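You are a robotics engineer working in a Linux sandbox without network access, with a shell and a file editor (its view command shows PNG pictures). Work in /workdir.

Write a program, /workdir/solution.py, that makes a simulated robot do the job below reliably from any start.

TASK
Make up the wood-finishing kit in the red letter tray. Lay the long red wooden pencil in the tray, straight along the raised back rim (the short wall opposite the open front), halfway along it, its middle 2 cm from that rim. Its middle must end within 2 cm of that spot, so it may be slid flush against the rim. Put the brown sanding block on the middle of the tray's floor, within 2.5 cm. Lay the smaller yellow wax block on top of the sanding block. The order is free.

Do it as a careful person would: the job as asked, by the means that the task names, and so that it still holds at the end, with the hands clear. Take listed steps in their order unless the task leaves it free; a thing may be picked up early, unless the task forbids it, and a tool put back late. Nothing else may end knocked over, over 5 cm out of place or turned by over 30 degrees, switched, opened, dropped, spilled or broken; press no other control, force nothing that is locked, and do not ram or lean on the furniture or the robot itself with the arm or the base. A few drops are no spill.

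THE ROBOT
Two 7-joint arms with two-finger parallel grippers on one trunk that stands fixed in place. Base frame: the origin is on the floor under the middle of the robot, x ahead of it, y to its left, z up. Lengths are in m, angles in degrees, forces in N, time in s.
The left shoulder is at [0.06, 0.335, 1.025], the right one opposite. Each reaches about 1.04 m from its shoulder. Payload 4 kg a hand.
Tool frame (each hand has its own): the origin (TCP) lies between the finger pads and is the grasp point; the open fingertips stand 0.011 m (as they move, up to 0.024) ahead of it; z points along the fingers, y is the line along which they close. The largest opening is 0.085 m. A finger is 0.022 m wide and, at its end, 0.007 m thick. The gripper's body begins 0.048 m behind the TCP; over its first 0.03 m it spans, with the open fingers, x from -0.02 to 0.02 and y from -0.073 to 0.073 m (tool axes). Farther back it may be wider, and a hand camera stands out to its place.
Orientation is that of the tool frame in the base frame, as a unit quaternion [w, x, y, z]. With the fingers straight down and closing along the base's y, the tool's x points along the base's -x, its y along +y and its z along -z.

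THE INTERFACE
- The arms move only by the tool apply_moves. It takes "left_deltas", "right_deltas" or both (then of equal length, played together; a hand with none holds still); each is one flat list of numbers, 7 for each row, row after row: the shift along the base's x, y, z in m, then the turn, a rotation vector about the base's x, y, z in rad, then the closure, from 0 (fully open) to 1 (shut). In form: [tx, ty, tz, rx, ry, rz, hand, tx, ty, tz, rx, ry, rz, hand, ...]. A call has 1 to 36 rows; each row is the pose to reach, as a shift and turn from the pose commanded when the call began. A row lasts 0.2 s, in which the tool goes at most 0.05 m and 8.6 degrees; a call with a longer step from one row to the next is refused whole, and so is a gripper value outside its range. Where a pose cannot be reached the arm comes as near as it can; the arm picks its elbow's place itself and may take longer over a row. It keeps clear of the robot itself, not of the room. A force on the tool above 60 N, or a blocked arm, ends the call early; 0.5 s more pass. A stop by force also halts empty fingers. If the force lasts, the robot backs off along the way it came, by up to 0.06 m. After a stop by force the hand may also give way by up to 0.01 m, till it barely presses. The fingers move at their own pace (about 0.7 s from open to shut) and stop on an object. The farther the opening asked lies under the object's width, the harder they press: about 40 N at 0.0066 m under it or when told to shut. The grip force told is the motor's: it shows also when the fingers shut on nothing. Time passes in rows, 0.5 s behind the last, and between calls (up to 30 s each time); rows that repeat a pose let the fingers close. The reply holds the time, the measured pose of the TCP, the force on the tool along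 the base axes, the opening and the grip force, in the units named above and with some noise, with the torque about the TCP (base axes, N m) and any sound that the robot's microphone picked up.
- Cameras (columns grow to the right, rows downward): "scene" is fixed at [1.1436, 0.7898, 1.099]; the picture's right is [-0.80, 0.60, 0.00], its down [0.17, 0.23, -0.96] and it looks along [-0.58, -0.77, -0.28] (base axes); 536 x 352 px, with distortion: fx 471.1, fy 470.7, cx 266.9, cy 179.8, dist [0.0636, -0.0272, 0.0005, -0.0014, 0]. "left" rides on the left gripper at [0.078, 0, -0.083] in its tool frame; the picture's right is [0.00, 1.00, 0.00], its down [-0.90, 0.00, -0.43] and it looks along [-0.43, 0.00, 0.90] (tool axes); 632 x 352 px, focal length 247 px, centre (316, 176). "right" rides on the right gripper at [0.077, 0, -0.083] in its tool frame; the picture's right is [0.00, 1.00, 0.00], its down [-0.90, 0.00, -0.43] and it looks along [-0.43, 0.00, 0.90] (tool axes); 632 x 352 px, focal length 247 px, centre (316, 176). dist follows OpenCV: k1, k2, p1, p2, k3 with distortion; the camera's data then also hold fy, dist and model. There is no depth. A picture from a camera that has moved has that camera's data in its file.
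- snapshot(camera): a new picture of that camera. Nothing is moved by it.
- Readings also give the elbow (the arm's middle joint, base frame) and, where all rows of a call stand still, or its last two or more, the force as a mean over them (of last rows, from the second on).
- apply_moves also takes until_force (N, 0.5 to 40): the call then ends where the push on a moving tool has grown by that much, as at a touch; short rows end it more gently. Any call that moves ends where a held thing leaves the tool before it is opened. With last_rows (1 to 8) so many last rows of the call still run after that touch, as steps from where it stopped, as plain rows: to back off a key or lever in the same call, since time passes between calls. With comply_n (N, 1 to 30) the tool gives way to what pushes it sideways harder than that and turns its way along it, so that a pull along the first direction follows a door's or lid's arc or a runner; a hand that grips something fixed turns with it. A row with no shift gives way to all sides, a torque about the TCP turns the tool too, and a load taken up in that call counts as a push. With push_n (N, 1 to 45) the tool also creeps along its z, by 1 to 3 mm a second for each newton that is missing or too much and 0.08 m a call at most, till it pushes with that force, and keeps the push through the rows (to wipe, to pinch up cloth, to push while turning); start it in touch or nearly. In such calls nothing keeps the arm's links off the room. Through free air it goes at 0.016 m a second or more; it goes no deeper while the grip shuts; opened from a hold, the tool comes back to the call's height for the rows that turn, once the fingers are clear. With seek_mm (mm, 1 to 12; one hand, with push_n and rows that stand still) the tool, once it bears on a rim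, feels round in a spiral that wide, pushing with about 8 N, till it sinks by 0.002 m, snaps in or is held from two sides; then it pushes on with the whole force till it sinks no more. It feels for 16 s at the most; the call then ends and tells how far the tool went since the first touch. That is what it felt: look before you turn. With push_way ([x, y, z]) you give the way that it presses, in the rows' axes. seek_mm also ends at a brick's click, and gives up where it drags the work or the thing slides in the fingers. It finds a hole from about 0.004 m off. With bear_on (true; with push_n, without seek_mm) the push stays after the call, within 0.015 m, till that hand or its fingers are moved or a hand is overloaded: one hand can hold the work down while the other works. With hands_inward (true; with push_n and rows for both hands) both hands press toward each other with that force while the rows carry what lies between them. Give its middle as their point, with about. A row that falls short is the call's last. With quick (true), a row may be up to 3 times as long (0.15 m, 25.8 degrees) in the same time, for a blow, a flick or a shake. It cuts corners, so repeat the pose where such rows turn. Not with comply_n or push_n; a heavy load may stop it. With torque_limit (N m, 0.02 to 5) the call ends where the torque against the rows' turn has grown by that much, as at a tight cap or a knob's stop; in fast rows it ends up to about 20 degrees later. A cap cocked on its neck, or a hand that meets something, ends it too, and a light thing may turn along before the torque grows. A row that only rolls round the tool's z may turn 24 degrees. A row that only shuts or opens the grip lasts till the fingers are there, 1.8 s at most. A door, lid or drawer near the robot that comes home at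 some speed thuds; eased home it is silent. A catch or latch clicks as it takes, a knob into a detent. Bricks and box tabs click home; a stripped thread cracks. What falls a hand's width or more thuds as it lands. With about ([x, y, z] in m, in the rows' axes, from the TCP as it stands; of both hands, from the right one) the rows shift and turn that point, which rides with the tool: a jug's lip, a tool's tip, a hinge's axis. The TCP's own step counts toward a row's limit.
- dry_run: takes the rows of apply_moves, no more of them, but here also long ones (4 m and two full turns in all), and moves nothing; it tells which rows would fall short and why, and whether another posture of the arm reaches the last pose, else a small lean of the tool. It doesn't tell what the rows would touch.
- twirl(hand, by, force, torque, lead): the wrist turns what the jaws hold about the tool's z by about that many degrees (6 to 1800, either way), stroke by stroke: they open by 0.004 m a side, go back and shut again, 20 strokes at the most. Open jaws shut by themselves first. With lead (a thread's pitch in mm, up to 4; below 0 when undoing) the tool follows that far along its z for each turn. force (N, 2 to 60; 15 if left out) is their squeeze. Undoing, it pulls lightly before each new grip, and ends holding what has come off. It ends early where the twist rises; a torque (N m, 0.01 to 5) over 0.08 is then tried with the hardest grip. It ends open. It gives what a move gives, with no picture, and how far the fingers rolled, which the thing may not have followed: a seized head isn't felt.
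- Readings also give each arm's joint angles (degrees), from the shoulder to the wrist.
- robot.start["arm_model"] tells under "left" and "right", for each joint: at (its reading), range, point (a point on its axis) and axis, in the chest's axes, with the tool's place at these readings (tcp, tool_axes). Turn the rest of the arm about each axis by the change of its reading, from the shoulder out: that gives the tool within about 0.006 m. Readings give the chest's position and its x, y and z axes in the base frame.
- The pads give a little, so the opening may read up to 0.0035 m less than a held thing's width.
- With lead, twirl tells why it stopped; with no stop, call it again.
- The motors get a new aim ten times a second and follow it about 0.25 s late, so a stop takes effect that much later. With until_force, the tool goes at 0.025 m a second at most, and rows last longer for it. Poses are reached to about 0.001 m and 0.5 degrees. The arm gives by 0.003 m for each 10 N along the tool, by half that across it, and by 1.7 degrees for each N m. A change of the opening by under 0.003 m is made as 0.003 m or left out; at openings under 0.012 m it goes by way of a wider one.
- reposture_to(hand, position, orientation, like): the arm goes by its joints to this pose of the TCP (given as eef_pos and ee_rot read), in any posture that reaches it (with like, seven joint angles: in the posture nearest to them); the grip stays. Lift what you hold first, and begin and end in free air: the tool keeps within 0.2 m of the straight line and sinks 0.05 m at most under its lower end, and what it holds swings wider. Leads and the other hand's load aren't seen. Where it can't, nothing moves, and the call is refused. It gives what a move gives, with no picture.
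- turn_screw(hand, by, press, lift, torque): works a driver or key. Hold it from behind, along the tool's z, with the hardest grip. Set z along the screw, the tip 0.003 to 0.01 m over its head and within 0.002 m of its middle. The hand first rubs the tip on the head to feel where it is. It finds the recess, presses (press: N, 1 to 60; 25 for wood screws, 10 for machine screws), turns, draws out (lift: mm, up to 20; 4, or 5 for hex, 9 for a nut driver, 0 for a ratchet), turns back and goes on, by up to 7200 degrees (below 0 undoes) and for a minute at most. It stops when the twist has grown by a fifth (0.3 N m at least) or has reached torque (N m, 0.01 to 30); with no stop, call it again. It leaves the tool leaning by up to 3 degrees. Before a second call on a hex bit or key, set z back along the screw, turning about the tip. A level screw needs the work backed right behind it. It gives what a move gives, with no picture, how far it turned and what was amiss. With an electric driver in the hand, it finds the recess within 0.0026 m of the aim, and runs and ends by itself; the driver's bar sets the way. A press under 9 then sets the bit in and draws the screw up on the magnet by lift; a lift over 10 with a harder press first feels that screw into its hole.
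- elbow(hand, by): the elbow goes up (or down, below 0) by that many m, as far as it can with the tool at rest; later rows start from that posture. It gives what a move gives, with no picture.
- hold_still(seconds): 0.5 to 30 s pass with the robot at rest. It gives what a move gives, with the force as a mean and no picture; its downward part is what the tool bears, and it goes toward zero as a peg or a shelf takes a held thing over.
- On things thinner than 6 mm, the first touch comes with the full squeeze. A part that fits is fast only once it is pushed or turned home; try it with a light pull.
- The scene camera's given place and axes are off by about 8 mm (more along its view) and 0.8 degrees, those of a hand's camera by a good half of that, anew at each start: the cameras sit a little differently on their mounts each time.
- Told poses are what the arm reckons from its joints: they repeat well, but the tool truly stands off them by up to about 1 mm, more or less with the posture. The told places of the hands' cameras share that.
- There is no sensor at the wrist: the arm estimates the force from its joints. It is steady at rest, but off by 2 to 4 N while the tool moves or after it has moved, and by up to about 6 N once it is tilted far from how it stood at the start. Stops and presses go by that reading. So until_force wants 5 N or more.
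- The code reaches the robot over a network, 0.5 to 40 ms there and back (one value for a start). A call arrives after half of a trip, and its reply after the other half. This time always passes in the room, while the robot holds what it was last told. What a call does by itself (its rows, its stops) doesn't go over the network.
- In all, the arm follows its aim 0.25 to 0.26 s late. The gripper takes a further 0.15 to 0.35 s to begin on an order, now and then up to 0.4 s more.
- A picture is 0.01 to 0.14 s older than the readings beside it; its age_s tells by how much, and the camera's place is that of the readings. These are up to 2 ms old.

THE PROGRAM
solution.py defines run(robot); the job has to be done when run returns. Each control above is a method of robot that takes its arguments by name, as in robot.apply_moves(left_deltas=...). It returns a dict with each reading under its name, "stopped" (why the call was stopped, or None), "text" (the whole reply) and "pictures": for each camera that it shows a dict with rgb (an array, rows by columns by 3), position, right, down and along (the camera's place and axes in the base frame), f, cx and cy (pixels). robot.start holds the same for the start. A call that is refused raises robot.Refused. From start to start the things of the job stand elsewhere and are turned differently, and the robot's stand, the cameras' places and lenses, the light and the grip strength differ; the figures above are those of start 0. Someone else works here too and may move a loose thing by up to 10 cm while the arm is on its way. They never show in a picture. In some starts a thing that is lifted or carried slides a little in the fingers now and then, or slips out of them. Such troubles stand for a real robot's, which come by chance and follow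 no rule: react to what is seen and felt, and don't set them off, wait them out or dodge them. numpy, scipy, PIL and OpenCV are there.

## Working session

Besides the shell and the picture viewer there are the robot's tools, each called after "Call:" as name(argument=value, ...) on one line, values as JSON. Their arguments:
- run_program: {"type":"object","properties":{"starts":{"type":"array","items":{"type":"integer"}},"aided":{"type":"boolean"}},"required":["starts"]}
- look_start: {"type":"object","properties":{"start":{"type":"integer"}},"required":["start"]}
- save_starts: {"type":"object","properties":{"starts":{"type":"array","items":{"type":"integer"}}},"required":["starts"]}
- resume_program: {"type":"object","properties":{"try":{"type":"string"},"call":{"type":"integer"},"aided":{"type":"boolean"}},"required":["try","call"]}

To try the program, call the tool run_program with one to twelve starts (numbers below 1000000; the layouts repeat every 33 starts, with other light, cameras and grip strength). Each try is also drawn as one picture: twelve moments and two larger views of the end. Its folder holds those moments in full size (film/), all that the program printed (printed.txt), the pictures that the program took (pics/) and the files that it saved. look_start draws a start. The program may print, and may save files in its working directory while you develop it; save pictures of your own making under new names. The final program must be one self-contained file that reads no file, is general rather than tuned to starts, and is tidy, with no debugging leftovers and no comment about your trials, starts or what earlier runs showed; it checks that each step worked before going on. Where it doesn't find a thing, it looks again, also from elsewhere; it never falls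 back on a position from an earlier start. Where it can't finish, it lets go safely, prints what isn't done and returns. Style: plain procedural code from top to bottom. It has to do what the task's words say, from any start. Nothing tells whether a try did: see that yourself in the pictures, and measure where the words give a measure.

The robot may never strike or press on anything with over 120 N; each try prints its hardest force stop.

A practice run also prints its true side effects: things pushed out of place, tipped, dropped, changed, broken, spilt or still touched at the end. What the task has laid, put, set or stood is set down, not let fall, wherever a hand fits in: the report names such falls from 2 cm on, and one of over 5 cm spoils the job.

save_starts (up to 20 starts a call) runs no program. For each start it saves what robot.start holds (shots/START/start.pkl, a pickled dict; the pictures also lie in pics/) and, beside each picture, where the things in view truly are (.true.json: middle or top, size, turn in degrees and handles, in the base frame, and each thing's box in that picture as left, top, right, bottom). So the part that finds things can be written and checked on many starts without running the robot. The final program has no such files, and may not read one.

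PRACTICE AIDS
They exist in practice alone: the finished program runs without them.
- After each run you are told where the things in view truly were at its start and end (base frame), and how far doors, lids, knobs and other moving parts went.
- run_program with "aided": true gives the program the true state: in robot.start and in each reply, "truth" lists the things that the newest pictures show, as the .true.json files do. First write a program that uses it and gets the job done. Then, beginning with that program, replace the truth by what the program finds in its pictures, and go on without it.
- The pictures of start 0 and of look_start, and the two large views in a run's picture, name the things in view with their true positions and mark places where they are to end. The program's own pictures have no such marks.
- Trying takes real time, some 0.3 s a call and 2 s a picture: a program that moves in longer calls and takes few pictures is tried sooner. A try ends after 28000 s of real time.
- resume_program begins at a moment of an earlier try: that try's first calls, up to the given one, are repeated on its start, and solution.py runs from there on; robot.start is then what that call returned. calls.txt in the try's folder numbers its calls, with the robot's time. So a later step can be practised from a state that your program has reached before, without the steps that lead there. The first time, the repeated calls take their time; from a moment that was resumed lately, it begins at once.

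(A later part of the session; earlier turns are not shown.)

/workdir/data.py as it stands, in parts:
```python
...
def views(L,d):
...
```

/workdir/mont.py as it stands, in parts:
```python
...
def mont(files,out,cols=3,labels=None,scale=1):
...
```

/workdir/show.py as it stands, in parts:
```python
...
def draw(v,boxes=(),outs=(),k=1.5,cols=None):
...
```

```bash
cd /workdir && cat parts/b1_cam.py parts/b2_fit.py
```

```text
# ---------------------------------------------------------------- cameras

def project(view, points):
    local = (points - view["position"]) @ view["axes"]
    flat = local[..., :2] / np.maximum(local[..., 2:], 0.01)
    square = np.minimum(np.sum(flat ** 2, axis=-1, keepdims=True), 1.0)
    return flat * (1 + view["dist"][0] * square + view["dist"][1] * square ** 2) * view["focal"] + view["centre"]


def rays(view, pixels):
    flat = (np.asarray(pixels, float) - view["centre"]) / view["focal"]
    square = np.sum(flat ** 2, axis=-1, keepdims=True)
    flat = flat / (1 + view["dist"][0] * square + view["dist"][1] * square ** 2)
    return np.concatenate([flat, np.ones_like(square)], axis=-1) @ view["axes"].T


def on_level(view, pixels, height):
    """Where the pixels' lines of sight meet a level plane."""
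    ways = rays(view, pixels)
    return view["position"] + ways * (height - view["position"][2]) / np.minimum(ways[..., 2:], -0.01)


def sample(image, pixels):
    if image.ndim == 3:
        return np.stack([sample(image[..., channel], pixels) for channel in range(image.shape[2])], axis=-1)
    return map_coordinates(image, [pixels[..., 1], pixels[..., 0]], output=float, order=1, mode="nearest")


def in_picture(view, pixels, margin=2):
    return np.all((pixels > margin) & (pixels < np.array(view["rgb"].shape[1::-1]) - 1 - margin), axis=-1)


def pad_edges():
    """Points just on the dark and just on the light side of the open pads' edges, in the tool frame."""
    edges = [((-0.007, 0.0426, 0.011), (0.007, 0.0426, 0.011), (0, -1, 0)),
             ((-0.011, 0.0426, 0.007), (-0.011, 0.0426, -0.025), (-0.5, -0.9, 0)),
             ((0.011, 0.0437, 0.007), (0.011, 0.0437, -0.025), (0.5, 0.9, 0)),
             ((-0.009, 0.0426, -0.0265), (0.009, 0.0426, -0.0265), (0, -0.7, 0)),
             ((0.011, 0.0445, -0.0265), (0.011, 0.0480, -0.0265), (1, 0, 0))]
    dark, light = [], []
    for (start, end, across), sign in itertools.product(edges, (1, -1)):
        line, step = np.linspace(start, end, 10), 0.0005 * np.array(across)
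        dark.append((line - step) * [1, sign, 1])
        light.append((line + step) * [1, sign, 1])
    return np.array([np.concatenate(dark), np.concatenate(light)])


def calibrate(job, hand):
    """Finds how the hand's camera sits on its mount from where it sees the open finger pads."""
    camera = job["cameras"][hand]
    told, edges = camera["told"], pad_edges()
    shade = np.mean(camera["finger pictures"], axis=0)

    def contrast(image, offsets, twist):
        view = dict(told, axes=told["axes"] @ turn(twist))
        values = sample(image, project(view, edges - offsets[..., None, None, :]))
        return np.tanh(2 * (values[..., 1, :] - values[..., 0, :])).mean(axis=-1)

    steps = np.arange(-12, 13) * 0.001
    grid = np.array(list(itertools.product(steps, steps, 2 * steps))) @ told["axes"].T
    rough = grid[np.argmax(contrast(cv2.GaussianBlur(shade, (0, 0), 1.5), grid, np.zeros(3)))]
    sharp = cv2.GaussianBlur(shade, (0, 0), 0.7)
    start = np.r_[rough * 1000, 0, 0, 0]
    best = minimize(lambda x: 0.002 * x[3:] @ x[3:] - contrast(sharp, x[:3] / 1000, x[3:] / 200), start,
                    method="Nelder-Mead", options={"initial_simplex": start + 0.5 * np.eye(7, 6), "xatol": 0.01}).x
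    camera["error"] = (best[:3] / 1000 @ told["axes"], turn(best[3:] / 200))


def make_view(job, name, picture):
    """A picture with its colour cast taken out and its camera's place corrected."""
    camera = job["cameras"].setdefault(name, {"finger pictures": [], "casts": [], "tilt": (0, 0)})
    view = {"camera": name, "position": np.array(picture["position"]),
            "axes": np.array([picture["right"], picture["down"], picture["along"]]).T,
            "focal": np.array([picture["f"], picture.get("fy", picture["f"])]),
            "centre": np.array([picture["cx"], picture["cy"]]) - 0.5, "dist": picture.get("dist", (0, 0))}
    rgb = np.asarray(picture["rgb"], np.float32)
    view["fingers"] = np.zeros(rgb.shape[:2], np.uint8)
    if name in SIDE:
        position, axes = tool_pose(job, name)
        if len(camera["finger pictures"]) < 2 and grip_width(job, name) > OPEN - 0.0007:
            camera["finger pictures"].append(np.log(rgb.max(axis=2) + 10))
            camera["told"] = dict(view, position=(view["position"] - position) @ axes, axes=axes.T @ view["axes"])
            calibrate(job, name)
        if "error" in camera:
            offset, twist = camera["error"]
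            view["position"], view["axes"] = view["position"] + view["axes"] @ offset, view["axes"] @ twist
            view = tilted_view(view, camera["tilt"])
        spheres = hand_spheres(grip_width(job, name))
        points = position + spheres[:, :3] @ axes.T
        depths = (points - view["position"]) @ view["axes"][:, 2]
        for pixel, depth, radius in zip(project(view, points), depths, spheres[:, 3]):
            if radius < 0.01 and depth > 0.03:
                cv2.circle(view["fingers"], np.round(pixel).astype(int), int(view["focal"][0] * radius / depth) + 3, 1, -1)
    smooth = cv2.GaussianBlur(rgb, (0, 0), 0.7)
    whiteness = smooth.min(axis=2) * (smooth.max(axis=2) < 250)
    if len(camera["casts"]) < 3:
        bench = np.median(smooth[whiteness >= np.percentile(whiteness, 92)], axis=0)
        camera["casts"].append(bench / bench.mean())
    view["rgb"] = smooth / np.median(camera["casts"], axis=0).astype(np.float32) / 255
    hue, view["saturation"], view["value"] = cv2.split(cv2.cvtColor(view["rgb"], cv2.COLOR_RGB2HSV))
    view["hue"] = (hue + 180) % 360 - 180
    return view


def look(job, name):
    return make_view(job, name, job["robot"].snapshot(camera=name)["pictures"][name])


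# ---------------------------------------------------------------- finding the tray and the blocks

def disc(size):
    size = int(size) // 2 * 2 + 1
    return cv2.getStructuringElement(cv2.MORPH_ELLIPSE, (size, size))


def colour_mask(view, name):
    """The pixels that have the colour of the tray or of a block."""
    hue, saturation, value = view["hue"], view["saturation"], view["value"]
    if name == "tray":
        mask = (hue > -14) & (hue < 14) & (saturation > 0.25) & (saturation * value > 0.13)
    else:
        mask = (hue > 18) & (hue < 62) & (saturation > 0.3) & (saturation * value > 0.11)
        weight = mask.astype(np.float32)
        waxy = weight * np.clip(hue - np.interp(saturation, (0.4, 0.5, 0.85, 0.95), (42, 35.5, 37.5, 34)), -4, 4)
        mask &= (cv2.GaussianBlur(waxy, (0, 0), 1.5) > 0) == (name == WAX)
    mask = cv2.morphologyEx(mask.astype(np.uint8), cv2.MORPH_CLOSE, disc(3))
    return cv2.morphologyEx(mask, cv2.MORPH_OPEN, disc(3 if name == "tray" else 5))


def patches(mask):
    contours = cv2.findContours(mask, cv2.RETR_EXTERNAL, cv2.CHAIN_APPROX_NONE)[0]
    return [contour[:, 0].astype(np.float32) for contour in contours if cv2.contourArea(contour) > 80]


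def silhouette(view, boxes, grow=0):
    mask = np.zeros(view["hue"].shape, np.uint8)
    for box in boxes:
        hull = cv2.convexHull(np.round(project(view, corners(box))).astype(np.int32))
        cv2.fillConvexPoly(mask, hull, 1)
    return cv2.dilate(mask, disc(2 * grow + 1)) > 0


def hidden(view, points, boxes):
    """Which of the points lie behind one of the boxes."""
    result = np.zeros(points.shape[:-1], bool)
    for middle, axes, size in boxes:
        eye, ways = (view["position"] - middle) @ axes, (points - view["position"]) @ axes + 1e-12
        ends = np.array([(-size / 2 - eye) / ways, (size / 2 - eye) / ways])
        enter, leave = ends.min(axis=0).max(axis=-1), ends.max(axis=0).min(axis=-1)
        result |= (enter < leave) & (enter < 1) & (leave > 0)
    return result


def outline(view, patch, count, height=TABLE, screens=(), covers=()):
    """Edge points of a patch, and which are its own rather than the edge of something in front of it."""
    pick = np.linspace(0, len(patch) - 1, count).astype(int)
    tangent = (np.roll(patch, -3, axis=0) - np.roll(patch, 3, axis=0))[pick]
    outward = tangent[:, ::-1] * [-1, 1] / (np.linalg.norm(tangent, axis=1, keepdims=True) + 1e-6)
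    steps = np.arange(-3.0, 3.6, 0.5)
    across = sample(view["rgb"], patch[pick, None] + steps[:, None] * outward[:, None])
    change = np.linalg.norm(across[:, 2:] - across[:, :-2], axis=2) ** 6 + 1e-20
    points = patch[pick] + outward * (change @ steps[1:-1] / change.sum(axis=1))[:, None]
    beyond = points + 3 * outward
    own = in_picture(view, beyond) & (sample(view["value"], beyond) > 0.22)
    own &= ~hidden(view, on_level(view, beyond, height), screens)
    for mask in (view["fingers"], *covers):
        own &= sample(mask, beyond) < 0.3
    return {"view": view, "points": points, "own": own}


def outline_errors(outlines, boxes):
    """How far, in mm, each edge point lies outside the boxes' silhouette."""
    errors = []
    for edge in outlines:
        view, distances = edge["view"], []
        for box in boxes:
            pixels = project(view, corners(box))
            hull = pixels[cv2.convexHull(pixels.astype(np.float32), returnPoints=False)[:, 0]]
            sides = np.roll(hull, -1, axis=0) - hull
            normals = sides[:, ::-1] * [1, -1] / np.linalg.norm(sides, axis=1, keepdims=True)
            distances.append((edge["points"] @ normals.T - np.sum(hull * normals, axis=1)).max(axis=1))
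        error = np.min(distances, axis=0)
        depth = max((boxes[0][0] - view["position"]) @ view["axes"][:, 2], 0.1)
        errors.append(np.where(edge["own"], error, np.maximum(error, 0)) * 1000 * depth / view["focal"][0])
    return np.concatenate(errors)


def fit_outlines(outlines, pose, boxes_at, shifts, pivots):
    """Shifts and turns a pose in the given directions till it suits the outlines. Returns misfit (mm) and pose."""
    def pose_at(x):
        return pose[0] + x[:len(shifts)] @ shifts / 1000, turn(x[len(shifts):] @ pivots / 50) @ pose[1]

    x = np.zeros(len(shifts) + len(pivots))
    for scale in (6.0, 1.5):
        result = least_squares(lambda x: outline_errors(outlines, boxes_at(pose_at(x))), x, loss="cauchy",
                               f_scale=scale, x_scale=5.0, max_nfev=20, ftol=1e-3)
        x = result.x
    own = sum(edge["own"].sum() for edge in outlines)
    return np.minimum(np.abs(result.fun), 10).sum() / max(own, 1), pose_at(x)


def within_reach(point):
    return 0.3 < point[0] < 1.0 and abs(point[1]) < 0.7


def footprint(view, patch, height):
    """Middle, area and long direction of a patch taken as lying level."""
    points = on_level(view, patch, height)[:, :2].astype(np.float32)
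    middle, sides, angle = cv2.minAreaRect(points)
    return np.array([*middle, height]), cv2.contourArea(points), angle + 90 * (sides[1] > sides[0])


def tray_outlines(views):
    """The outline of the largest red patch on the bench, in each view that shows one."""
    outlines = []
    for view in views:
        mask = cv2.morphologyEx(colour_mask(view, "tray"), cv2.MORPH_CLOSE, disc(5))
        cv2.fillPoly(mask, [patch.astype(np.int32) for patch in patches(mask)], 1)
        found = [(patch, *footprint(view, patch, TABLE + TRAY[2] / 2))
                 for patch in patches(cv2.morphologyEx(mask, cv2.MORPH_OPEN, disc(9)))]
        found = [item for item in found if within_reach(item[1]) and 0.03 < item[2] < 0.3]
        if found:
            patch, middle, _, angle = max(found, key=lambda item: item[2])
            edge = outline(view, patch, 160, covers=[colour_mask(view, name) for name in (SANDER, WAX)])
            outlines.append(dict(edge, middle=np.array([*middle[:2], TABLE]), angle=angle))
    return outlines


def find_tray(views):
    """The tray's pose, or None. Its open front shows as a notch in its outline."""
    outlines = tray_outlines(views)
    if not outlines:
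        return None
    starts = [(edge["middle"], turn_about(2, edge["angle"] + spin)) for edge in outlines for spin in (0, 90)]
    fits = [fit_outlines(outlines, pose, tray_boxes, np.eye(3)[:2], UP[None]) for pose in starts]
    position, axes = min(fits, key=lambda fit: fit[0])[1]
    starts = [(position + axes[:, 0] * along, turn_about(2, spin) @ axes)
              for along in (-0.015, 0.015) for spin in (0, 180)]
    fits += [fit_outlines(outlines, pose, tray_boxes, np.eye(3)[:2], UP[None]) for pose in starts]
    misfit, pose = min(fits, key=lambda fit: fit[0])
    DBG.append(('tray',misfit,min(f[0] for f in fits if f[1][1][:,0]@pose[1][:,0]<0.5)))
    return pose if misfit < 4 else None


def tilted_view(view, tilt):
    """The view with its hand camera tilted about the finger pads, which so keep their place in the picture."""
    twist = turn([*tilt, 0])
    pads = np.array([0.0, 0.035, 0.105])
    return dict(view, position=view["position"] + view["axes"] @ (pads - twist @ pads), axes=view["axes"] @ twist)


def align_cameras(job, views):
    """Finds what tilt the hands' cameras still have, as the one at which their views of the tray agree."""
    tray = find_tray(views)
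    if tray is None:
        return
    outlines = tray_outlines(views)

    def errors(x):
        tilts = dict(zip(SIDE, x[3:].reshape(2, 2) / 200))
        edges = [dict(edge, view=tilted_view(edge["view"], tilts[edge["view"]["camera"]])) for edge in outlines]
        pose = (tray[0] + [x[0] / 1000, x[1] / 1000, 0], turn_about(2, x[2]) @ tray[1])
        return np.concatenate([outline_errors(edges, tray_boxes(pose)), np.repeat(0.5 * x[3:], 16)])

    tilts = least_squares(errors, np.zeros(7), loss="cauchy", f_scale=2.0, x_scale=3.0).x[3:].reshape(2, 2) / 200
    for hand, tilt in zip(SIDE, tilts):
        job["cameras"][hand]["tilt"] = tilt


def block_boxes(name):
    """The box that stands for a block's outline; its rounded edges make it look a little smaller."""
    return lambda pose: [(*pose, SIZE[name] - 0.0018)]


def block_outline(job, name, view, patch, height):
    covers = [colour_mask(view, WAX)] if name == SANDER else []
    return outline(view, patch, 70, height, tray_boxes(job["tray"])[1:], covers)


def outlines_near(job, name, views, pose):
    """In each view, the outline of the block-coloured patch that lies about this pose."""
    outlines = []
    for view in views:
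        near = silhouette(view, [(*pose, SIZE[name] + 0.03)]).astype(np.uint8)
        found = [patch for patch in patches(colour_mask(view, name)) if sample(near, patch).mean() > 0.3]
        if found:
            edge = block_outline(job, name, view, max(found, key=cv2.contourArea), pose[0][2] - SIZE[name][2] / 2)
            if edge["own"].mean() > 0.25:
                outlines.append(edge)
    return outlines


def resting_poses(job, name, view, patch):
    """Level poses that a patch may show: flat, on edge or on end, or flat on the other block."""
    middle, _, angle = footprint(view, patch, TABLE + SIZE[name][2] / 2)
    ground = ground_height(job["tray"], middle)
    faces = [(np.eye(3), ground), (turn_about(0, 90), ground), (turn_about(1, 90), ground)]
    if name == WAX and job["things"][SANDER] is not None:
        below = job["things"][SANDER][0]
        if np.linalg.norm(below - middle) < 0.09:
            faces.insert(0, (np.eye(3), below[2] + SIZE[SANDER][2] / 2))
    for (axes, base), spin in itertools.product(faces, (0, 90)):
        yield footprint(view, patch, base + np.abs(axes[2]) @ SIZE[name] / 2)[0], turn_about(2, angle + spin) @ axes


def face_up(pose):
    return pose if pose[1][2, 2] >= 0 else (pose[0], pose[1] @ turn_about(0, 180))


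def fit_block(job, name, views, view, patch):
    """Misfit and pose of the block that a patch shows. It is taken as tilted only if no level pose suits."""
    boxes_at, best = block_boxes(name), (np.inf, None)
    for start in resting_poses(job, name, view, patch):
        outlines = outlines_near(job, name, views, start)
        if outlines:
            misfit, pose = fit_outlines(outlines, start, boxes_at, np.eye(3)[:2], UP[None])
            best = min(best, (misfit + 0.3 * (start[1][2, 2] < 0.5), pose), key=lambda fit: fit[0])
        if best[0] < 0.6:
            return best
    outlines = outlines_near(job, name, views, best[1]) if 0.9 < best[0] < 8 else []
    if len(outlines) > 1:
        middle, _, angle = footprint(view, patch, TABLE + 0.035)
        for axis, degrees in itertools.product((0, 1), (30, -30)):
            start = (middle, turn_about(2, angle) @ turn_about(axis, degrees))
            misfit, pose = fit_outlines(outlines, start, boxes_at, np.eye(3), np.eye(3))
            if corners((*pose, SIZE[name]))[:, 2].min() > TABLE - 0.008 and abs(pose[1][2, 2]) < 0.997:
                best = min(best, (1.4 * misfit + 0.2, face_up(pose)), key=lambda fit: fit[0])
    return best


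def find_block(job, name, views):
    """A block's pose, or None."""
    found = []
    for view in views:
        for patch in patches(colour_mask(view, name)):
            middle, area, _ = footprint(view, patch, TABLE + SIZE[name][2])
            share = area / SIZE[name][:2].prod()
            if within_reach(middle) and 0.3 < share < 3.5:
                found.append((abs(np.log(share / 1.1)), view, patch))
    best = (np.inf, None)
    for _, view, patch in sorted(found, key=lambda item: item[0])[:5]:
        best = min(best, fit_block(job, name, views, view, patch), key=lambda fit: fit[0])
        if best[0] < 1.3:
            break
    DBG.append((name,best[0]))
    return best[1] if best[0] < 2.8 else None
```

```bash
cd /workdir && cat parts/b3_pencil.py parts/c_plan.py
```

```text
# ---------------------------------------------------------------- finding the pencil
# On the bench its red barrel shows; in the red tray only its wooden tip and its steel ferrule do.
# Its x runs toward the tip. PARTS tells where each part lies along it, and how much it counts.

PARTS = {"tip": (np.array([0.076, 0.081]), 1.0),
         "ferrule": (np.array([-0.074, -0.067]), 1.0),
         "barrel": (np.r_[-0.083, np.linspace(-0.06, 0.07, 11)], 2.5)}


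def pencil_cues(job, view, depth):
    """For each part of the pencil, an image that is bright where a narrow spot of its colour stands out."""
    red, green, blue = cv2.split(view["rgb"] / (view["rgb"].sum(axis=2, keepdims=True) + 0.08))
    width = view["focal"][0] * SIZE[PENCIL][1] / depth
    blocks = colour_mask(view, SANDER) | colour_mask(view, WAX)
    blocks = cv2.dilate(cv2.morphologyEx(blocks, cv2.MORPH_OPEN, disc(1.3 * width + 3)), disc(0.7 * width + 7))
    free = (blocks == 0) & (view["fingers"] == 0) & (view["value"] > 0.16)
    walls = tray_boxes(job["tray"])[1:]
    slots = silhouette(view, [(middle + UP * 0.003, axes, size - [0.02, 0, 0.024])
                              for middle, axes, size in walls[:2]], 1)
    cues = {}
    for part, colour, usual, barred in (("tip", green - blue, 0.07, slots), ("ferrule", blue, 0.1, slots),
                                        ("barrel", red - green, 0.2, silhouette(view, walls, 3))):
        contrast = cv2.morphologyEx(np.clip(colour, 0, 0.32 if part == "ferrule" else 1),
                                    cv2.MORPH_TOPHAT, disc(1.6 * width + 6))
        cues[part] = cv2.GaussianBlur(contrast / usual * (free & ~barred), (0, 0), 0.2 * width)
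    return cues


def pencil_score(sights, middles, ways):
    """How well the pictures bear out pencils with these middles and directions."""
    score = 0
    for part, (places, weight) in PARTS.items():
        points = middles[..., None, :] + places[:, None] * ways[..., None, :]
        signs = []
        for view, cues in sights:
            pixels = project(view, points)
            signs.append(np.tanh(np.maximum(sample(cues[part], pixels) - 0.15, 0)) * in_picture(view, pixels, 0))
        score = score + weight * (0.6 * np.max(signs, axis=0) + 0.4 * np.mean(signs, axis=0)).mean(axis=-1)
    return score


def pencil_way(azimuth, slope):
    azimuth, slope = np.radians(azimuth), np.radians(slope)
    return np.stack([np.cos(azimuth) * np.cos(slope), np.sin(azimuth) * np.cos(slope),
                     np.sin(slope) * np.ones_like(azimuth)], axis=-1)


def pencil_height(base, slope, place=0.0):
    """Height of a place along a pencil whose lower end rests at the height `base`."""
    rise = np.sin(np.radians(slope))
    return base + SIZE[PENCIL][2] / 2 + abs(rise) * SIZE[PENCIL][0] / 2 + rise * place


def prop_gap(job, middles, ways):
    """How far pencils are from resting on a wall or a block."""
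    points = middles[..., None, :] + np.linspace(-0.086, 0.086, 44)[:, None] * ways[..., None, :]
    gaps = np.min([box_distance(points, box) for box in obstacles(job, PENCIL)], axis=0)
    return np.abs(gaps.min(axis=-1) - SIZE[PENCIL][2] / 2)


def brightest_spots(view, image, count):
    rows, columns = np.nonzero((image > 0.45) & (image == cv2.dilate(image, np.ones((15, 15), np.uint8))))
    spots = [(columns[i], rows[i]) for i in np.argsort(-image[rows, columns])]
    return [spot for spot in spots if within_reach(on_level(view, spot, TABLE))][:count]


def pencil_guesses(job, sights, rests):
    """Pencils through the pictures' likeliest spots: score, middle, azimuth, slope and base of each."""
    azimuths, guesses = np.arange(0, 360, 1.5), []
    for (view, cues), (part, places) in itertools.product(
            sights, (("tip", [0.079]), ("ferrule", [-0.07]), ("barrel", [-0.03, 0.04]))):
        for spot, place, (slope, base) in itertools.product(brightest_spots(view, cues[part], 3), places, rests):
            ways = pencil_way(azimuths, slope)
            middles = on_level(view, spot, pencil_height(base, slope, place)) - place * ways
            scores = pencil_score(sights, middles, ways)
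            best = np.argmax(scores)
            propped = slope != 0 or base > TABLE + FLOOR
            doubt = 25 * prop_gap(job, middles[best], ways[best]) if propped else 0
            guesses.append((scores[best] - doubt, middles[best], azimuths[best], slope, base))
    return sorted(guesses, key=lambda guess: -guess[0])


def refine_pencil(job, sights, middle, azimuth, slope, base):
    """Score and pose of the best pencil near a guess."""
    propped = slope != 0 or base > TABLE + FLOOR
    if base <= TABLE + FLOOR:
        base = ground_height(job["tray"], middle - np.sign(slope) * pencil_way(azimuth, slope) * SIZE[PENCIL][0] / 2)

    def pose_at(x):
        tilt = slope + x[3:].sum()
        return (np.array([*(middle[:2] + x[:2] / 1000), pencil_height(base, tilt)]),
                turn_about(2, azimuth + x[2]) @ turn_about(1, -tilt))

    def loss(x):
        position, axes = pose_at(x)
        doubt = 0.15 + 25 * prop_gap(job, position, axes[:, 0]) if propped else 0
        return doubt - pencil_score(sights, position, axes[:, 0])

    slides = np.zeros((41, 4 if slope else 3))
    slides[:, :2] = np.linspace(-40, 40, 41)[:, None] * pencil_way(azimuth, 0)[:2]
    start = min(slides, key=loss)
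    simplex = start + 2 * np.eye(len(start) + 1, len(start))
    result = minimize(loss, start, method="Nelder-Mead",
                      options={"initial_simplex": simplex, "xatol": 0.1, "fatol": 0.003})
    return -result.fun, pose_at(result.x)


def find_pencil(job, views):
    """The pencil's pose, lying or leaning, or None."""
    sights = [(view, pencil_cues(job, view, view["position"][2] - TABLE)) for view in views]
    tops = [corners(box)[:, 2].max() for box in obstacles(job, PENCIL)[5:]]
    lying = [(0, TABLE + FLOOR / 2)]
    propped = [(slope, TABLE + FLOOR / 2) for slope in range(-56, 57, 7) if slope] + [(0, top) for top in tops]
    best = (0, None)
    for rests in (lying, propped):
        for guess in pencil_guesses(job, sights, rests)[:4]:
            best = max(best, refine_pencil(job, sights, *guess[1:]), key=lambda fit: fit[0])
    DBG.append((PENCIL,best[0]))
    return best[1] if best[0] > 1.1 else None


# ---------------------------------------------------------------- choosing grasps

def fingertip_reach(opening):
    """How far the fingertips stand ahead of the TCP; they swing forward as they close."""
    return np.sqrt(0.0575 ** 2 - (opening / 2 - 0.0055) ** 2) - 0.033


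def hand_spheres(opening):
    """Fingers, links, palm, wrist and camera as spheres (x, y, z, radius) in the tool frame."""
    half, tip = opening / 2, fingertip_reach(opening)
    swing = 0.8 * (1 - opening / OPEN) - 0.12
    knuckle = (half + 0.0255, tip - 0.051)
    crank = (0.0306 + 0.0317 * np.cos(swing), -0.0835 + 0.0317 * np.sin(swing))
    bars = [((half + 0.004, tip - 0.004), (half + 0.004, tip - 0.036), 0.007, 0.0045),
            ((half + 0.007, tip - 0.01), (half + 0.008, tip - 0.04), 0.003, 0.005),
            ((half + 0.008, tip - 0.045), knuckle, 0.007, 0.0065),
            (knuckle, crank, 0.008, 0.0065),
            ((half + 0.0075, tip - 0.0445), (0.0132, -0.0775), 0.014, 0.006)]
    spheres = [(0, 0, z, 0.042) for z in np.arange(-0.105, -WRIST_BACK, -0.02)]
    spheres += [(0.083, 0, -0.094, 0.033), (0.05, 0, -0.12, 0.025)]
    for start, end, depth, radius in bars:
        spheres += [(x, sign * y, z, radius) for y, z in np.linspace(start, end, 7)
                    for x in (-depth, 0, depth) for sign in (1, -1)]
    return np.array(spheres)


def obstacles(job, name):
    """The tray's walls and the other things of the kit, as boxes."""
    return tray_boxes(job["tray"], 0.0075)[1:] + [(*pose, SIZE[other]) for other, pose in job["things"].items()
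                                          if other != name and pose is not None]


def crowding(job, pose, opening, boxes):
    """Cost of the hand's standing close to things in this pose; infinite where it would touch a box."""
    spheres = hand_spheres(opening)
    points = pose[0] + spheres[:, :3] @ pose[1].T
    gap = min((box_distance(points, box) - spheres[:, 3]).min() for box in boxes)
    if gap < 0.001:
        return np.inf
    return (max(0.0, 0.012 - gap) / 0.005) ** 2 + clutter_cost(job, points)


def strain(hand, pose):
    """Cost of a pose for the arm; infinite where it is out of reach."""
    distance, spin = wrist_distance(hand, pose), lean_and_spin(hand, pose[1])[1]
    if not 0.3 < distance < WRIST_REACH or not 25 < spin < 275:
        return np.inf
    return (max(0.0, distance - 0.69) / 0.02) ** 2 + (max(0.0, abs(spin - 135) - 60) / 50) ** 2


def grasp_pose(name, pose, grasp, roll):
    """Tool pose that holds a thing lying in `pose`, rolled about the line that runs between the pads."""
    frame = turn_about(2, heading(pose[1][:, 0]) + grasp["spin"]) @ FINGERS_DOWN
    axes = frame @ turn_about(0, roll) @ turn_about(1, grasp["pitch"])
    below_middle = SIZE[name][2] / 2 - (0.0005 if name == PENCIL else 0.004)
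    pitch = np.radians(grasp["pitch"])
    beyond_middle = (below_middle - 0.011 * abs(np.sin(pitch))) / np.cos(pitch)
    lower_finger = (grasp["width"] / 2 + 0.0075) * abs(np.sin(np.radians(roll)))
    lift = lower_finger - below_middle * (1 - np.cos(np.radians(roll)))
    middle = pose[0] + frame[:, 0] * grasp["offset"] + UP * lift
    return middle - axes[:, 2] * (fingertip_reach(grasp["width"]) - beyond_middle), axes


def grasp_choices(name):
    """Ways to hold a thing, each with its cost."""
    if name == PENCIL:
        spins, pitches, offsets = (0, 180), range(-20, 21, 5), np.arange(-3, 4) * 0.015
        easy_pitch, easy_offset = 8, 0.03
    else:
        spins, pitches, offsets = (0, 90, 180, 270), range(-42, 43, 6), np.arange(-2, 3) * SIZE[name][0] / 8
        easy_pitch, easy_offset = 24, 0.01
    for spin, pitch, offset in itertools.product(spins, pitches, offsets):
        endwise = spin % 180 != 0
        width = SIZE[name][0 if endwise else 1]
        if width < OPEN - 0.004:
            cost = 5 * endwise + (pitch / easy_pitch) ** 2 + (offset / easy_offset) ** 2
            yield cost, {"spin": spin, "pitch": pitch, "offset": offset, "width": width}


def goal_pose(job, name, spin=0):
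    """Where a thing belongs, turned by `spin` from the tray's or the sanding block's direction."""
    if name == WAX:
        base, axes = job["things"][SANDER]
        return base + UP * (SIZE[SANDER][2] + SIZE[WAX][2]) / 2, turn_about(2, heading(axes[:, 0]) + spin)
    base, axes = job["tray"]
    if name == SANDER:
        return base + UP * (FLOOR + SIZE[SANDER][2] / 2), turn_about(2, spin) @ axes
    return base + axes @ [PENCIL_SPOT - 0.004, 0, FLOOR + SIZE[PENCIL][2] / 2], turn_about(2, 90 + spin) @ axes


def release_opening(name, grasp):
    return min(OPEN, grasp["width"] + (0.009 if name == PENCIL else 0.018))


def best_take(job, hand, name, grasp):
    """The cheapest roll and opening for taking a thing up with this grasp."""
    boxes = obstacles(job, name)
    best = (np.inf, 0, OPEN)
    for roll in (0, 4, -4, 8, -8, 12, -12) + (() if name == PENCIL else (16, -16, 20, -20)):
        pose = grasp_pose(name, job["things"][name], grasp, roll)
        effort = strain(hand, pose) + (roll / (4 if name == PENCIL else 6)) ** 2
        for spare, tightness in ((0.024, 0), (0.012, 1), (0.008, 2.5)):
            opening = min(OPEN, grasp["width"] + spare)
            if effort + tightness < best[0]:
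                best = min(best, (effort + tightness + crowding(job, pose, opening, boxes), roll, opening))
    return best


def best_put(job, hand, name, grasp):
    """The cheapest spin and roll for setting a thing down with this grasp."""
    boxes = [box for box in obstacles(job, name) if not (name == WAX and box[2] is SIZE[SANDER])]
    spins = (0, 180) if name == PENCIL else (0, 180, 90, 270)
    rolls = range(-50, 51, 5) if name == PENCIL else (0,)
    best = (np.inf, 0, 0)
    for spin, roll in itertools.product(spins, rolls):
        pose = grasp_pose(name, goal_pose(job, name, spin), grasp, roll)
        effort = strain(hand, pose) + (roll / 35) ** 2 + 3 * (spin % 180 != 0)
        if effort < best[0]:
            best = min(best, (effort + crowding(job, pose, release_opening(name, grasp), boxes), spin, roll))
    return best


def plan_transfer(job, name, hands):
    """The cheapest way to take a thing up and set it down in its place, or None."""
    best_cost, best = np.inf, None
    for cost, grasp in sorted(grasp_choices(name), key=lambda choice: choice[0]):
        if cost >= best_cost:
            break
        for hand in hands:
            take_cost, take_roll, opening = best_take(job, hand, name, grasp)
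            if cost + take_cost >= best_cost:
                continue
            put_cost, put_spin, put_roll = best_put(job, hand, name, grasp)
            if cost + take_cost + put_cost < best_cost:
                best_cost = cost + take_cost + put_cost
                best = dict(grasp, hand=hand, take_roll=take_roll, opening=opening,
                            put_spin=put_spin, put_roll=put_roll, cost=best_cost)
    return best
```

```bash
cd /workdir && cat parts/aided_job.py parts/devwrap.py mk.sh data.py ptest.py show.py trace.py
```

```text
def clutter_cost(job, points): return 0.0
NAMES={'pencil':PENCIL,'sanding block':SANDER,'beeswax block':WAX}
def see(job,cam):
    r=job['robot'].snapshot(camera=cam)
    for t in r['truth']:
        if t['name'] in NAMES: job['things'][NAMES[t['name']]]=(np.array(t['centre']),turn_about(2,t['yaw']))
        if t['name']=='offcut tray': job['tray']=(np.array([*t['top'][:2],TABLE]),turn_about(2,t['yaw']+90))
def lookout(job,hand):
    c=job['tray'][0] if job['tray'] is not None else np.array([0.71,0,0])
    return np.array([c[0]-0.09,c[1]+0.26*SIDE[hand],1.07]),orientation(hand,np.array([0,-np.radians(35),0]),180)
def park(job,hand):
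    p=tool_pose(job,hand)
    move(job,hand,[at_height(p,max(p[0][2],TABLE+0.16)),lookout(job,hand)],OPEN)
def run(robot):
    job={'robot':robot,'readings':robot.start,'things':{},'tray':None}
    for h in SIDE: park(job,h)
    for k in range(7):
        for h in SIDE: see(job,h)
        todo=[n for n in SIZE if np.linalg.norm(job['things'][n][0]-goal_pose(job,n)[0])>0.018]
        if not todo: print('ALL DONE'); break
        n=todo[0]
        plan=plan_transfer(job,n,[h for h in SIDE if SIDE[h]*(job['things'][n][0][1]-job['tray'][0][1])>-0.05]); print(n,{k:(round(float(v),3) if k!='hand' else v) for k,v in plan.items()} if plan else None)
        if plan is None: break
        h=plan['hand']
        p0=job['things'][n]
        g=grasp_pose(n,p0,plan,plan['take_roll'])
        move(job,h,[shifted(g,UP*0.14),shifted(g,UP*0.09)],OPEN); see(job,h)
        if np.linalg.norm(p0[0]-job['things'][n][0])>0.003: print('MOVED at hover'); park(job,h); continue
        move(job,h,[shifted(g,UP*(SIZE[n][2]+0.01))]*2,plan['opening'],0.02); see(job,h)
        if np.linalg.norm(p0[0]-job['things'][n][0])>0.003: print('MOVED at close'); park(job,h); continue
        if n==PENCIL:
            move(job,h,[shifted(g,-UP*0.008)],plan['opening'],0.002,until_force=6)
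            print('touch',round(tool_pose(job,h)[0][2]-g[0][2],4))
            shift(job,h,UP*0.002,plan['opening'])
        else: move(job,h,[g],plan['opening'],0.005,until_force=8)
        set_grip(job,h,0); see(job,h)
        w=grip_width(job,h); print('width',w)
        put=grasp_pose(n,goal_pose(job,n,plan['put_spin']),plan,plan['put_roll'])
        top=g[0][2]+0.09
        ok=move(job,h,[at_height(g,top)],0,0.025); see(job,h)
        if ok: ok=move(job,h,[at_height(put,top),shifted(put,UP*0.015)],0,0.025); see(job,h); see(job,'left' if h=='right' else 'right')
        if not ok or grip_width(job,h)<w-0.004: print('LOST',job['readings']['stopped']); see(job,'scene'); park(job,h); continue
        move(job,h,[shifted(put,-UP*0.012)],0,0.002,until_force=6)
        print('touch',round(tool_pose(job,h)[0][2]-put[0][2],4),job['readings'][h+'_wrist_force'])
        o=release_opening(n,plan)
        p=shifted(tool_pose(job,h),UP*(0.001+0.005*abs(np.sin(np.radians(plan['put_roll'])))))
        move(job,h,[p]*3,o)
        p=tool_pose(job,h); p=shifted(p,-p[1][:,2]*0.03+UP*0.005)
        move(job,h,[p,shifted(p,UP*0.06)],o,0.012); see(job,h)
        park(job,h)


_run = run
def run(robot):
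    import pickle, types
    log=[]
    def wrap(f,name):
        def g(**kw):
            r=f(**kw)
            e={k:v for k,v in r.items() if k!='pictures'}
            e['call']=name; e['kw']=kw
            e['pictures']={c:{k:(cv2.imencode('.png',v)[1] if k=='rgb' else v) for k,v in p.items()} for c,p in r.get('pictures',{}).items()}
            log.append(e)
            return r
        return g
    w=types.SimpleNamespace(start=robot.start,Refused=robot.Refused,**{n:wrap(getattr(robot,n),n) for n in ('apply_moves','snapshot','hold_still','reposture_to','dry_run','elbow')})
    wrap(lambda:robot.start,'start')()
    try: _run(w)
    finally: pickle.dump(log,open('log.pkl','wb'))
cd /workdir; (cat parts/a_head.py parts/b?_*.py parts/c_plan.py; echo "DBG=[]") > lib.py
import pickle,json,glob,cv2,numpy as np
NM={'pencil':'pencil','sanding block':'sanding block','beeswax block':'wax block','offcut tray':'tray'}
def shot(i):
    s=pickle.load(open(f'shots/{i}/start.pkl','rb')); T={}
    for f in glob.glob(f'shots/{i}/pics/*.true.json'):
        for t in json.load(open(f))['things']:
            if t['name'] in NM: T[NM[t['name']]]=t
    return s,T
def runlog(d):
    log=pickle.load(open(d+'/log.pkl','rb')); T={}; rd=None; out=[]
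    for i,e in enumerate(log):
        if 'left_eef_pos' in e: rd=e
        for t in e.get('truth',[]):
            if t['name'] in NM: T[NM[t['name']]]=t
        for c,p in e['pictures'].items():
            p=dict(p,rgb=cv2.imdecode(p['rgb'],1)); out.append(dict(i=i,cam=c,pic=p,T=dict(T),rd=rd))
    return out
def proj(p,X):
    d=np.asarray(X)-p['position']; z=d@p['along']
    return np.stack([p['cx']+p['f']*(d@p['right'])/z,p['cy']+p['f']*(d@p['down'])/z],-1)
import os
def tpose(L,t):
    if 'top' in t: return np.array([*t['top'][:2],L.TABLE]),L.turn_about(2,t['yaw']+90)
    return np.array(t['centre']),L.turn_about(2,t['yaw'])
def views(L,d):
    job={'cameras':{}}; E=runlog(d); cf=d+'/cal.pkl'
    cache=pickle.load(open(cf,'rb')) if os.path.exists(cf) else {}
    real=L.calibrate
    def cal(job,h):
        k=(h,len(job['cameras'][h]['finger pictures']))
        if k not in cache: real(job,h); cache[k]=job['cameras'][h]['error']
        job['cameras'][h]['error']=cache[k]
    L.calibrate=cal
    H=[e for e in E if e['cam']!='scene'][:4]; V=[]
    for e in H: job['readings']=e['rd']; V.append(L.make_view(job,e['cam'],e['pic']))
    if 'tilt' not in cache: L.align_cameras(job,V); cache['tilt']={h:job['cameras'][h]['tilt'] for h in L.SIDE}
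    for h in L.SIDE: job['cameras'][h]['tilt']=cache['tilt'][h]
    for e in E:
        job['readings']=e['rd']; e['view']=L.make_view(job,e['cam'],e['pic']); e['P']={n:tpose(L,t) for n,t in e['T'].items()}
    L.calibrate=real; pickle.dump(cache,open(cf,'wb'))
    return E
import lib as L, time, sys
from lib import *
from data import *
for d in sys.argv[1:]:
    E=views(L,d); print(d)
    for a,b in zip(E,E[1:]):
        if a['cam']=='left' and b['cam']=='right' and b['i']==a['i']+1 and min(a['rd']['left_eef_pos'][2],a['rd']['right_eef_pos'][2])>1.0:
            V=[a['view'],b['view']]; t=time.time(); DBG.clear()
            job={'things':{SANDER:None}}; job['tray']=find_tray(V); s=f"{a['i']:3d}"
            for n in ('tray',SANDER,WAX,PENCIL):
                p=job['tray'] if n=='tray' else find_pencil(job,V) if n==PENCIL else find_block(job,n,V); job['things'].update({} if n=='tray' else {n:p}); q=b['P'][n]
                s+=f" | {n[0]} "+(f"{np.round((p[0]-q[0])*1000).astype(int)} {line_angle(p[1][:,0],q[1][:,0]):.1f} t{line_angle(p[1][:,2],UP):.0f}"+('FLIP' if n=='tray' and p[1][:,0]@q[1][:,0]<0 else '') if p else 'NONE')+f" m{np.round(DBG[-1][1:],1)}"
            print(s,f'{time.time()-t:.1f}s')
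import lib as L, sys
from lib import *
from data import *
from mont import mont
def draw(v,boxes=(),outs=(),k=1.5,cols=None):
    im=cv2.resize(np.clip(v['rgb'][...,::-1]*255,0,255).astype(np.uint8),None,fx=k,fy=k,interpolation=cv2.INTER_CUBIC)
    for j,b in enumerate(boxes):
        cv2.polylines(im,[cv2.convexHull(np.round((project(v,corners(b))+.5)*k-.5).astype(np.int32))],True,cols[j] if cols else (255,255,0),1)
    for o in outs:
        if o['view'] is v:
            for p,w in zip(o['points'],o['own']): cv2.circle(im,np.round((p+.5)*k-.5).astype(int),1,(0,255,0) if w else (255,0,255),-1)
    return im
import pickle,sys,numpy as np
from scipy.spatial.transform import Rotation as Rot
N={'pencil':'P','sanding block':'S','beeswax block':'W','offcut tray':'T'}
def trace(d):
    log=pickle.load(open(d+'/log.pkl','rb')); last={}; rd=None
    for i,e in enumerate(log):
        if 'left_eef_pos' in e: rd=e
        if e['stopped'] and 'as was asked' not in e['stopped']:
            h='left' if 'left_deltas' in e['kw'] else 'right'
            print(i,e['time'],'STOP',e['stopped'][:60],e[h+'_eef_pos'],[ (k,v) for k,v in e.items() if 'sound' in k or 'hear' in k])
        for t in e.get('truth',[]):
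            if t['name'] in N:
                k=N[t['name']]; v=(t.get('centre',t.get('top')),t['yaw'],t.get('tilt'))
                if k in last and (np.linalg.norm(np.subtract(last[k][0],v[0]))>0.0015 or abs(last[k][1]-v[1])%359>1):
                    s=''
                    for h in ('left','right'):
                        w,x,y,z=rd[h+'_ee_rot']; l=Rot.from_quat([x,y,z,w]).inv().apply(np.array(v[0])-rd[h+'_eef_pos'])
                        if np.linalg.norm(l)<0.2: s=f"{h[0]} {np.round(l*1000).astype(int)} w{rd[h+'_grip_width']}"
                    print(i,rd['time'],k,*v,s)
                last[k]=v
for d in sys.argv[1:]: print(d); trace(d)
```

View /workdir/start0/pics/000_scene.png

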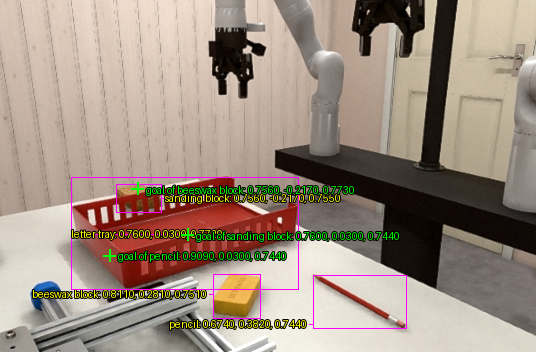

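```bash
cd /workdir && cat tab.py mont.py plantest.py; python3 tab.py 2>/dev/null | head -50; ls runs/005_start11 runs/005_start11/pics | head -40; nproc
```

```text
import pickle,json,glob,sys
import numpy as np
for i in range(40):
    try: s=pickle.load(open(f'shots/{i}/start.pkl','rb'))
    except: continue
    T={}
    for f in glob.glob(f'shots/{i}/pics/*.true.json'):
        for t in json.load(open(f))['things']: T[t['name']]=t
    print(i,'L',s['left_eef_pos'],s['left_ee_rot'],'R',s['right_eef_pos'],'chest',s['chest position'],'cam',s['pictures']['scene']['position'],{k:(v['rgb'].shape[:2],v['f'],'dist' in v) for k,v in s['pictures'].items()})
    for n in sorted(T): 
        t=T[n]; print('    ',n,t.get('centre',t.get('top')),t['size'],t['yaw'],t.get('foot_top_z'))
import cv2,sys,numpy as np
def mont(files,out,cols=3,labels=None,scale=1):
    ims=[cv2.imread(f) if isinstance(f,str) else f for f in files]
    ims=[cv2.resize(i,None,fx=scale,fy=scale,interpolation=cv2.INTER_CUBIC if scale>1 else cv2.INTER_AREA) for i in ims]
    h=max(i.shape[0] for i in ims); w=max(i.shape[1] for i in ims)
    rows=(len(ims)+cols-1)//cols
    M=np.zeros((rows*h,cols*w,3),np.uint8)
    for k,i in enumerate(ims):
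        i=i.copy()
        cv2.putText(i,str(labels[k] if labels else files[k] if isinstance(files[k],str) else k),(4,14),0,0.45,(0,255,0),1)
        M[k//cols*h:k//cols*h+i.shape[0],k%cols*w:k%cols*w+i.shape[1]]=i
    cv2.imwrite(out,M)
if __name__=='__main__':
    mont(sys.argv[4:],sys.argv[1],int(sys.argv[2]),scale=float(sys.argv[3]))
from solution import *
import json,glob,time
for i in range(33):
    job={'things':{}}
    for f in glob.glob(f'shots/{i}/pics/*.true.json'):
        for t in json.load(open(f))['things']:
            if t['name'] in NAMES: job['things'][NAMES[t['name']]]=(np.array(t['centre']),turn_about(2,t['yaw']))
            if t['name']=='offcut tray': job['tray']=(np.array([*t['top'][:2],TABLE]),turn_about(2,t['yaw']+90))
    s=f'{i:2d}'
    for n in SIZE:
        t=time.time(); p=plan_transfer(job,n,SIDE)
        s+=' | '+(f"{p['hand'][0]} s{p['spin']} p{p['pitch']} o{p['offset']*1000:.0f} r{p['take_roll']} w{p['opening']*1000:.0f} ps{p['put_spin']} pr{p['put_roll']} c{p['cost']:.1f}" if p else 'NONE')+f' {time.time()-t:.1f}s'
        job['things'][n]=goal_pose(job,n,p['put_spin'] if p else 0)
    print(s)
0 L [0.4172, 0.1926, 1.0854] [0.0, 0.0, 1.0, 0.0] R [0.5086, -0.1915, 0.9832] chest [-0.0001, 0.0, 1.0248] cam [1.1436 0.7898 1.099 ] {'scene': ((352, 536), 471.1, True), 'right': ((352, 632), 246.7, False), 'left': ((352, 632), 246.7, False)}
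     beeswax block [0.811, 0.281, 0.751] [0.08, 0.05, 0.022] -141.0 [0.74, 0.762]
     letter tray [0.76, 0.03, 0.772] [0.255, 0.345, 0.065] -90.0 [0.74, 0.805]
     offcut tray [0.76, 0.03, 0.744] [0.24, 0.33] -90.0 None
     pencil [0.674, 0.382, 0.744] [0.172, 0.008, 0.008] -90.0 [0.74, 0.748]
     sanding block [0.756, -0.217, 0.755] [0.11, 0.062, 0.03] -90.0 [0.74, 0.77]
1 L [0.4923, 0.2302, 1.0164] [0.0, 0.002, 1.0, 0.001] R [0.4288, -0.1665, 1.0646] chest [0.0, -0.0001, 1.0248] cam [ 0.7763 -0.7128  1.244 ] {'scene': ((352, 536), 439.7, True), 'right': ((352, 632), 246.7, False), 'left': ((352, 632), 246.7, False)}
     beeswax block [0.681, 0.308, 0.751] [0.08, 0.05, 0.022] -42.0 [0.74, 0.762]
     grey spacer [0.847, 0.184, 0.748] [0.029, 0.028, 0.016] -90.0 [0.74, 0.756]
     letter tray [0.66, -0.02, 0.772] [0.255, 0.345, 0.065] -90.0 [0.74, 0.805]
     metal card [0.819, 0.141, 0.743] [0.054, 0.086, 0.001] -90.0 [0.742, 0.743]
     offcut tray [0.66, -0.02, 0.744] [0.24, 0.33] -90.0 None
     pencil [0.51, 0.206, 0.744] [0.172, 0.008, 0.008] -90.0 [0.74, 0.748]
     sanding block [0.539, -0.247, 0.755] [0.11, 0.062, 0.03] -90.0 [0.74, 0.77]
2 L [0.4803, 0.2539, 0.9942] [0.0, 0.0, 1.0, 0.0] R [0.4182, -0.1909, 1.0688] chest [0.0001, -0.0, 1.0249] cam [0.7847 0.8848 1.2799] {'scene': ((352, 536), 393.3, True), 'right': ((352, 632), 246.7, False), 'left': ((352, 632), 246.7, False)}
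     beeswax block [0.721, 0.17, 0.751] [0.08, 0.05, 0.022] -94.0 [0.74, 0.762]
     offcut tray [0.76, -0.02, 0.744] [0.24, 0.33] -90.0 None
     pencil [0.638, 0.365, 0.744] [0.172, 0.008, 0.008] -90.0 [0.74, 0.748]
     sanding block [0.577, -0.273, 0.755] [0.11, 0.062, 0.03] -90.0 [0.74, 0.77]
3 L [0.4212, 0.1837, 1.0702] [0.0, 0.001, 1.0, 0.0] R [0.4313, -0.1588, 1.077] chest [0.0001, -0.0, 1.0247] cam [0.2393 0.6949 1.2285] {'scene': ((352, 536), 392.5, True), 'right': ((352, 632), 246.7, False), 'left': ((352, 632), 246.7, False)}
     beeswax block [0.687, 0.218, 0.751] [0.08, 0.05, 0.022] -67.0 [0.74, 0.762]
     letter tray [0.71, -0.07, 0.772] [0.255, 0.345, 0.065] -90.0 [0.74, 0.805]
     offcut tray [0.71, -0.07, 0.744] [0.24, 0.33] -90.0 None
     pencil [0.569, 0.261, 0.744] [0.172, 0.008, 0.008] -90.0 [0.74, 0.748]
     sanding block [0.594, -0.319, 0.755] [0.11, 0.062, 0.03] -90.0 [0.74, 0.77]
4 L [0.4958, 0.2233, 1.0462] [0.0, 0.0, 1.0, 0.0] R [0.5034, -0.2061, 1.0348] chest [0.0, -0.0, 1.0249] cam [1.3282 0.1269 1.2307] {'scene': ((352, 536), 473.6, True), 'right': ((352, 632), 246.7, False), 'left': ((352, 632), 246.7, False)}
     beeswax block [0.528, 0.236, 0.751] [0.08, 0.05, 0.022] -168.0 [0.74, 0.762]
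     grey spacer [0.788, 0.233, 0.748] [0.029, 0.028, 0.016] -90.0 [0.74, 0.756]
     letter tray [0.66, 0.03, 0.772] [0.255, 0.345, 0.065] -90.0 [0.74, 0.805]
     metal card [0.818, 0.19, 0.74] [0.054, 0.086, 0.001] -90.0 [0.74, 0.741]
     offcut tray [0.66, 0.03, 0.744] [0.24, 0.33] -90.0 None
     pencil [0.599, 0.292, 0.744] [0.172, 0.008, 0.008] -90.0 [0.74, 0.748]
     sanding block [0.575, -0.254, 0.755] [0.11, 0.062, 0.03] -90.0 [0.74, 0.77]
5 L [0.4984, 0.2167, 1.0581] [0.0, 0.0, 1.0, 0.0] R [0.4205, -0.1853, 1.071] chest [0.0, -0.0, 1.0248] cam [ 1.0363 -0.7646  1.1866] {'scene': ((352, 536), 411.0, True), 'right': ((352, 632), 246.7, False), 'left': ((352, 632), 246.7, False)}
     beeswax block [0.59, 0.238, 0.751] [0.08, 0.05, 0.022] -59.0 [0.74, 0.762]
     offcut tray [0.71, -0.07, 0.744] [0.24, 0.33] -90.0 None
     pencil [0.698, 0.325, 0.744] [0.172, 0.008, 0.008] -90.0 [0.74, 0.748]
     sanding block [0.755, -0.359, 0.755] [0.11, 0.062, 0.03] -90.0 [0.74, 0.77]
6 L [0.4945, 0.2244, 1.0375] [-0.001, 0.0, 1.0, 0.0] R [0.4514, -0.0887, 1.0573] chest [0.0002, 0.0, 1.0249] cam [ 0.974  -0.7461  1.1748] {'scene': ((352, 536), 457.3, True), 'right': ((352, 632), 246.7, False), 'left': ((352, 632), 246.7, False)}
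     beeswax block [0.743, 0.366, 0.751] [0.08, 0.05, 0.022] 113.0 [0.74, 0.762]
     letter tray [0.71, -0.02, 0.772] [0.255, 0.345, 0.065] -90.0 [0.74, 0.805]
     offcut tray [0.71, -0.02, 0.744] [0.24, 0.33] -90.0 None
     pencil [0.567, 0.325, 0.744] [0.172, 0.008, 0.008] -90.0 [0.74, 0.748]
     sanding block [0.529, -0.288, 0.755] [0.11, 0.062, 0.03] -90.0 [0.74, 0.77]
7 L [0.4957, 0.2218, 1.0229] [-0.001, 0.0, 1.0, -0.001] R [0.5205, -0.1563, 1.0353] chest [-0.0001, -0.0001, 1.0248] cam [0.7987 0.8802 1.2378] {'scene': ((352, 536), 405.6, True), 'right': ((352, 632), 246.7, False), 'left': ((352, 632), 246.7, False)}
     beeswax block [0.747, 0.22, 0.751] [0.08, 0.05, 0.022] 104.0 [0.74, 0.762]
     grey spacer [0.838, 0.183, 0.748] [0.029, 0.028, 0.016] -90.0 [0.74, 0.756]
     letter tray [0.71, -0.02, 0.772] [0.255, 0.345, 0.065] -90.0 [0.74, 0.805]
     offcut tray [0.71, -0.02, 0.744] [0.24, 0.33] -90.0 None
     pencil [0.609, 0.369, 0.744] [0.172, 0.008, 0.008] -90.0 [0.74, 0.748]
runs/005_start11:
cal.pkl
calls.txt
film
film.png
log.pkl
pics
printed.txt
solution.py

runs/005_start11/pics:
000_left.json
000_left.png
000_right.json
000_right.png
000_scene.json
000_scene.png
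007_left.json
007_left.png
008_right.json
008_right.png
011_left.json
011_left.png
013_left.json
013_left.png
018_left.json
018_left.png
020_left.json
020_left.png
023_left.json
023_left.png
024_right.json
024_right.png
029_left.json
029_left.png
032_left.json
032_left.png
033_right.json
033_right.png
035_right.json
2
```

```bash
cd /workdir && sh mk.sh && cat > /tmp/m1.py <<'E'
import sys; sys.path.insert(0,'/workdir')
from show import *
ims=[];lab=[]
for d in ('runs/005_start11','runs/005_start23','runs/005_start1'):
    E=views(L,d)
    P=[(a,b) for a,b in zip(E,E[1:]) if a['cam']=='left' and b['cam']=='right' and b['i']==a['i']+1 and min(a['rd']['left_eef_pos'][2],a['rd']['right_eef_pos'][2])>1.0]
    a,b=P[-1] if d[-2:]!='t1' else P[0]
    for e in (a,b): ims.append(draw(e['view'],k=1.2)); lab.append(d+str(e['i']))
mont(ims,'v/m.png',2,lab)
E
python3 /tmp/m1.py
```

```text
(no output)
```

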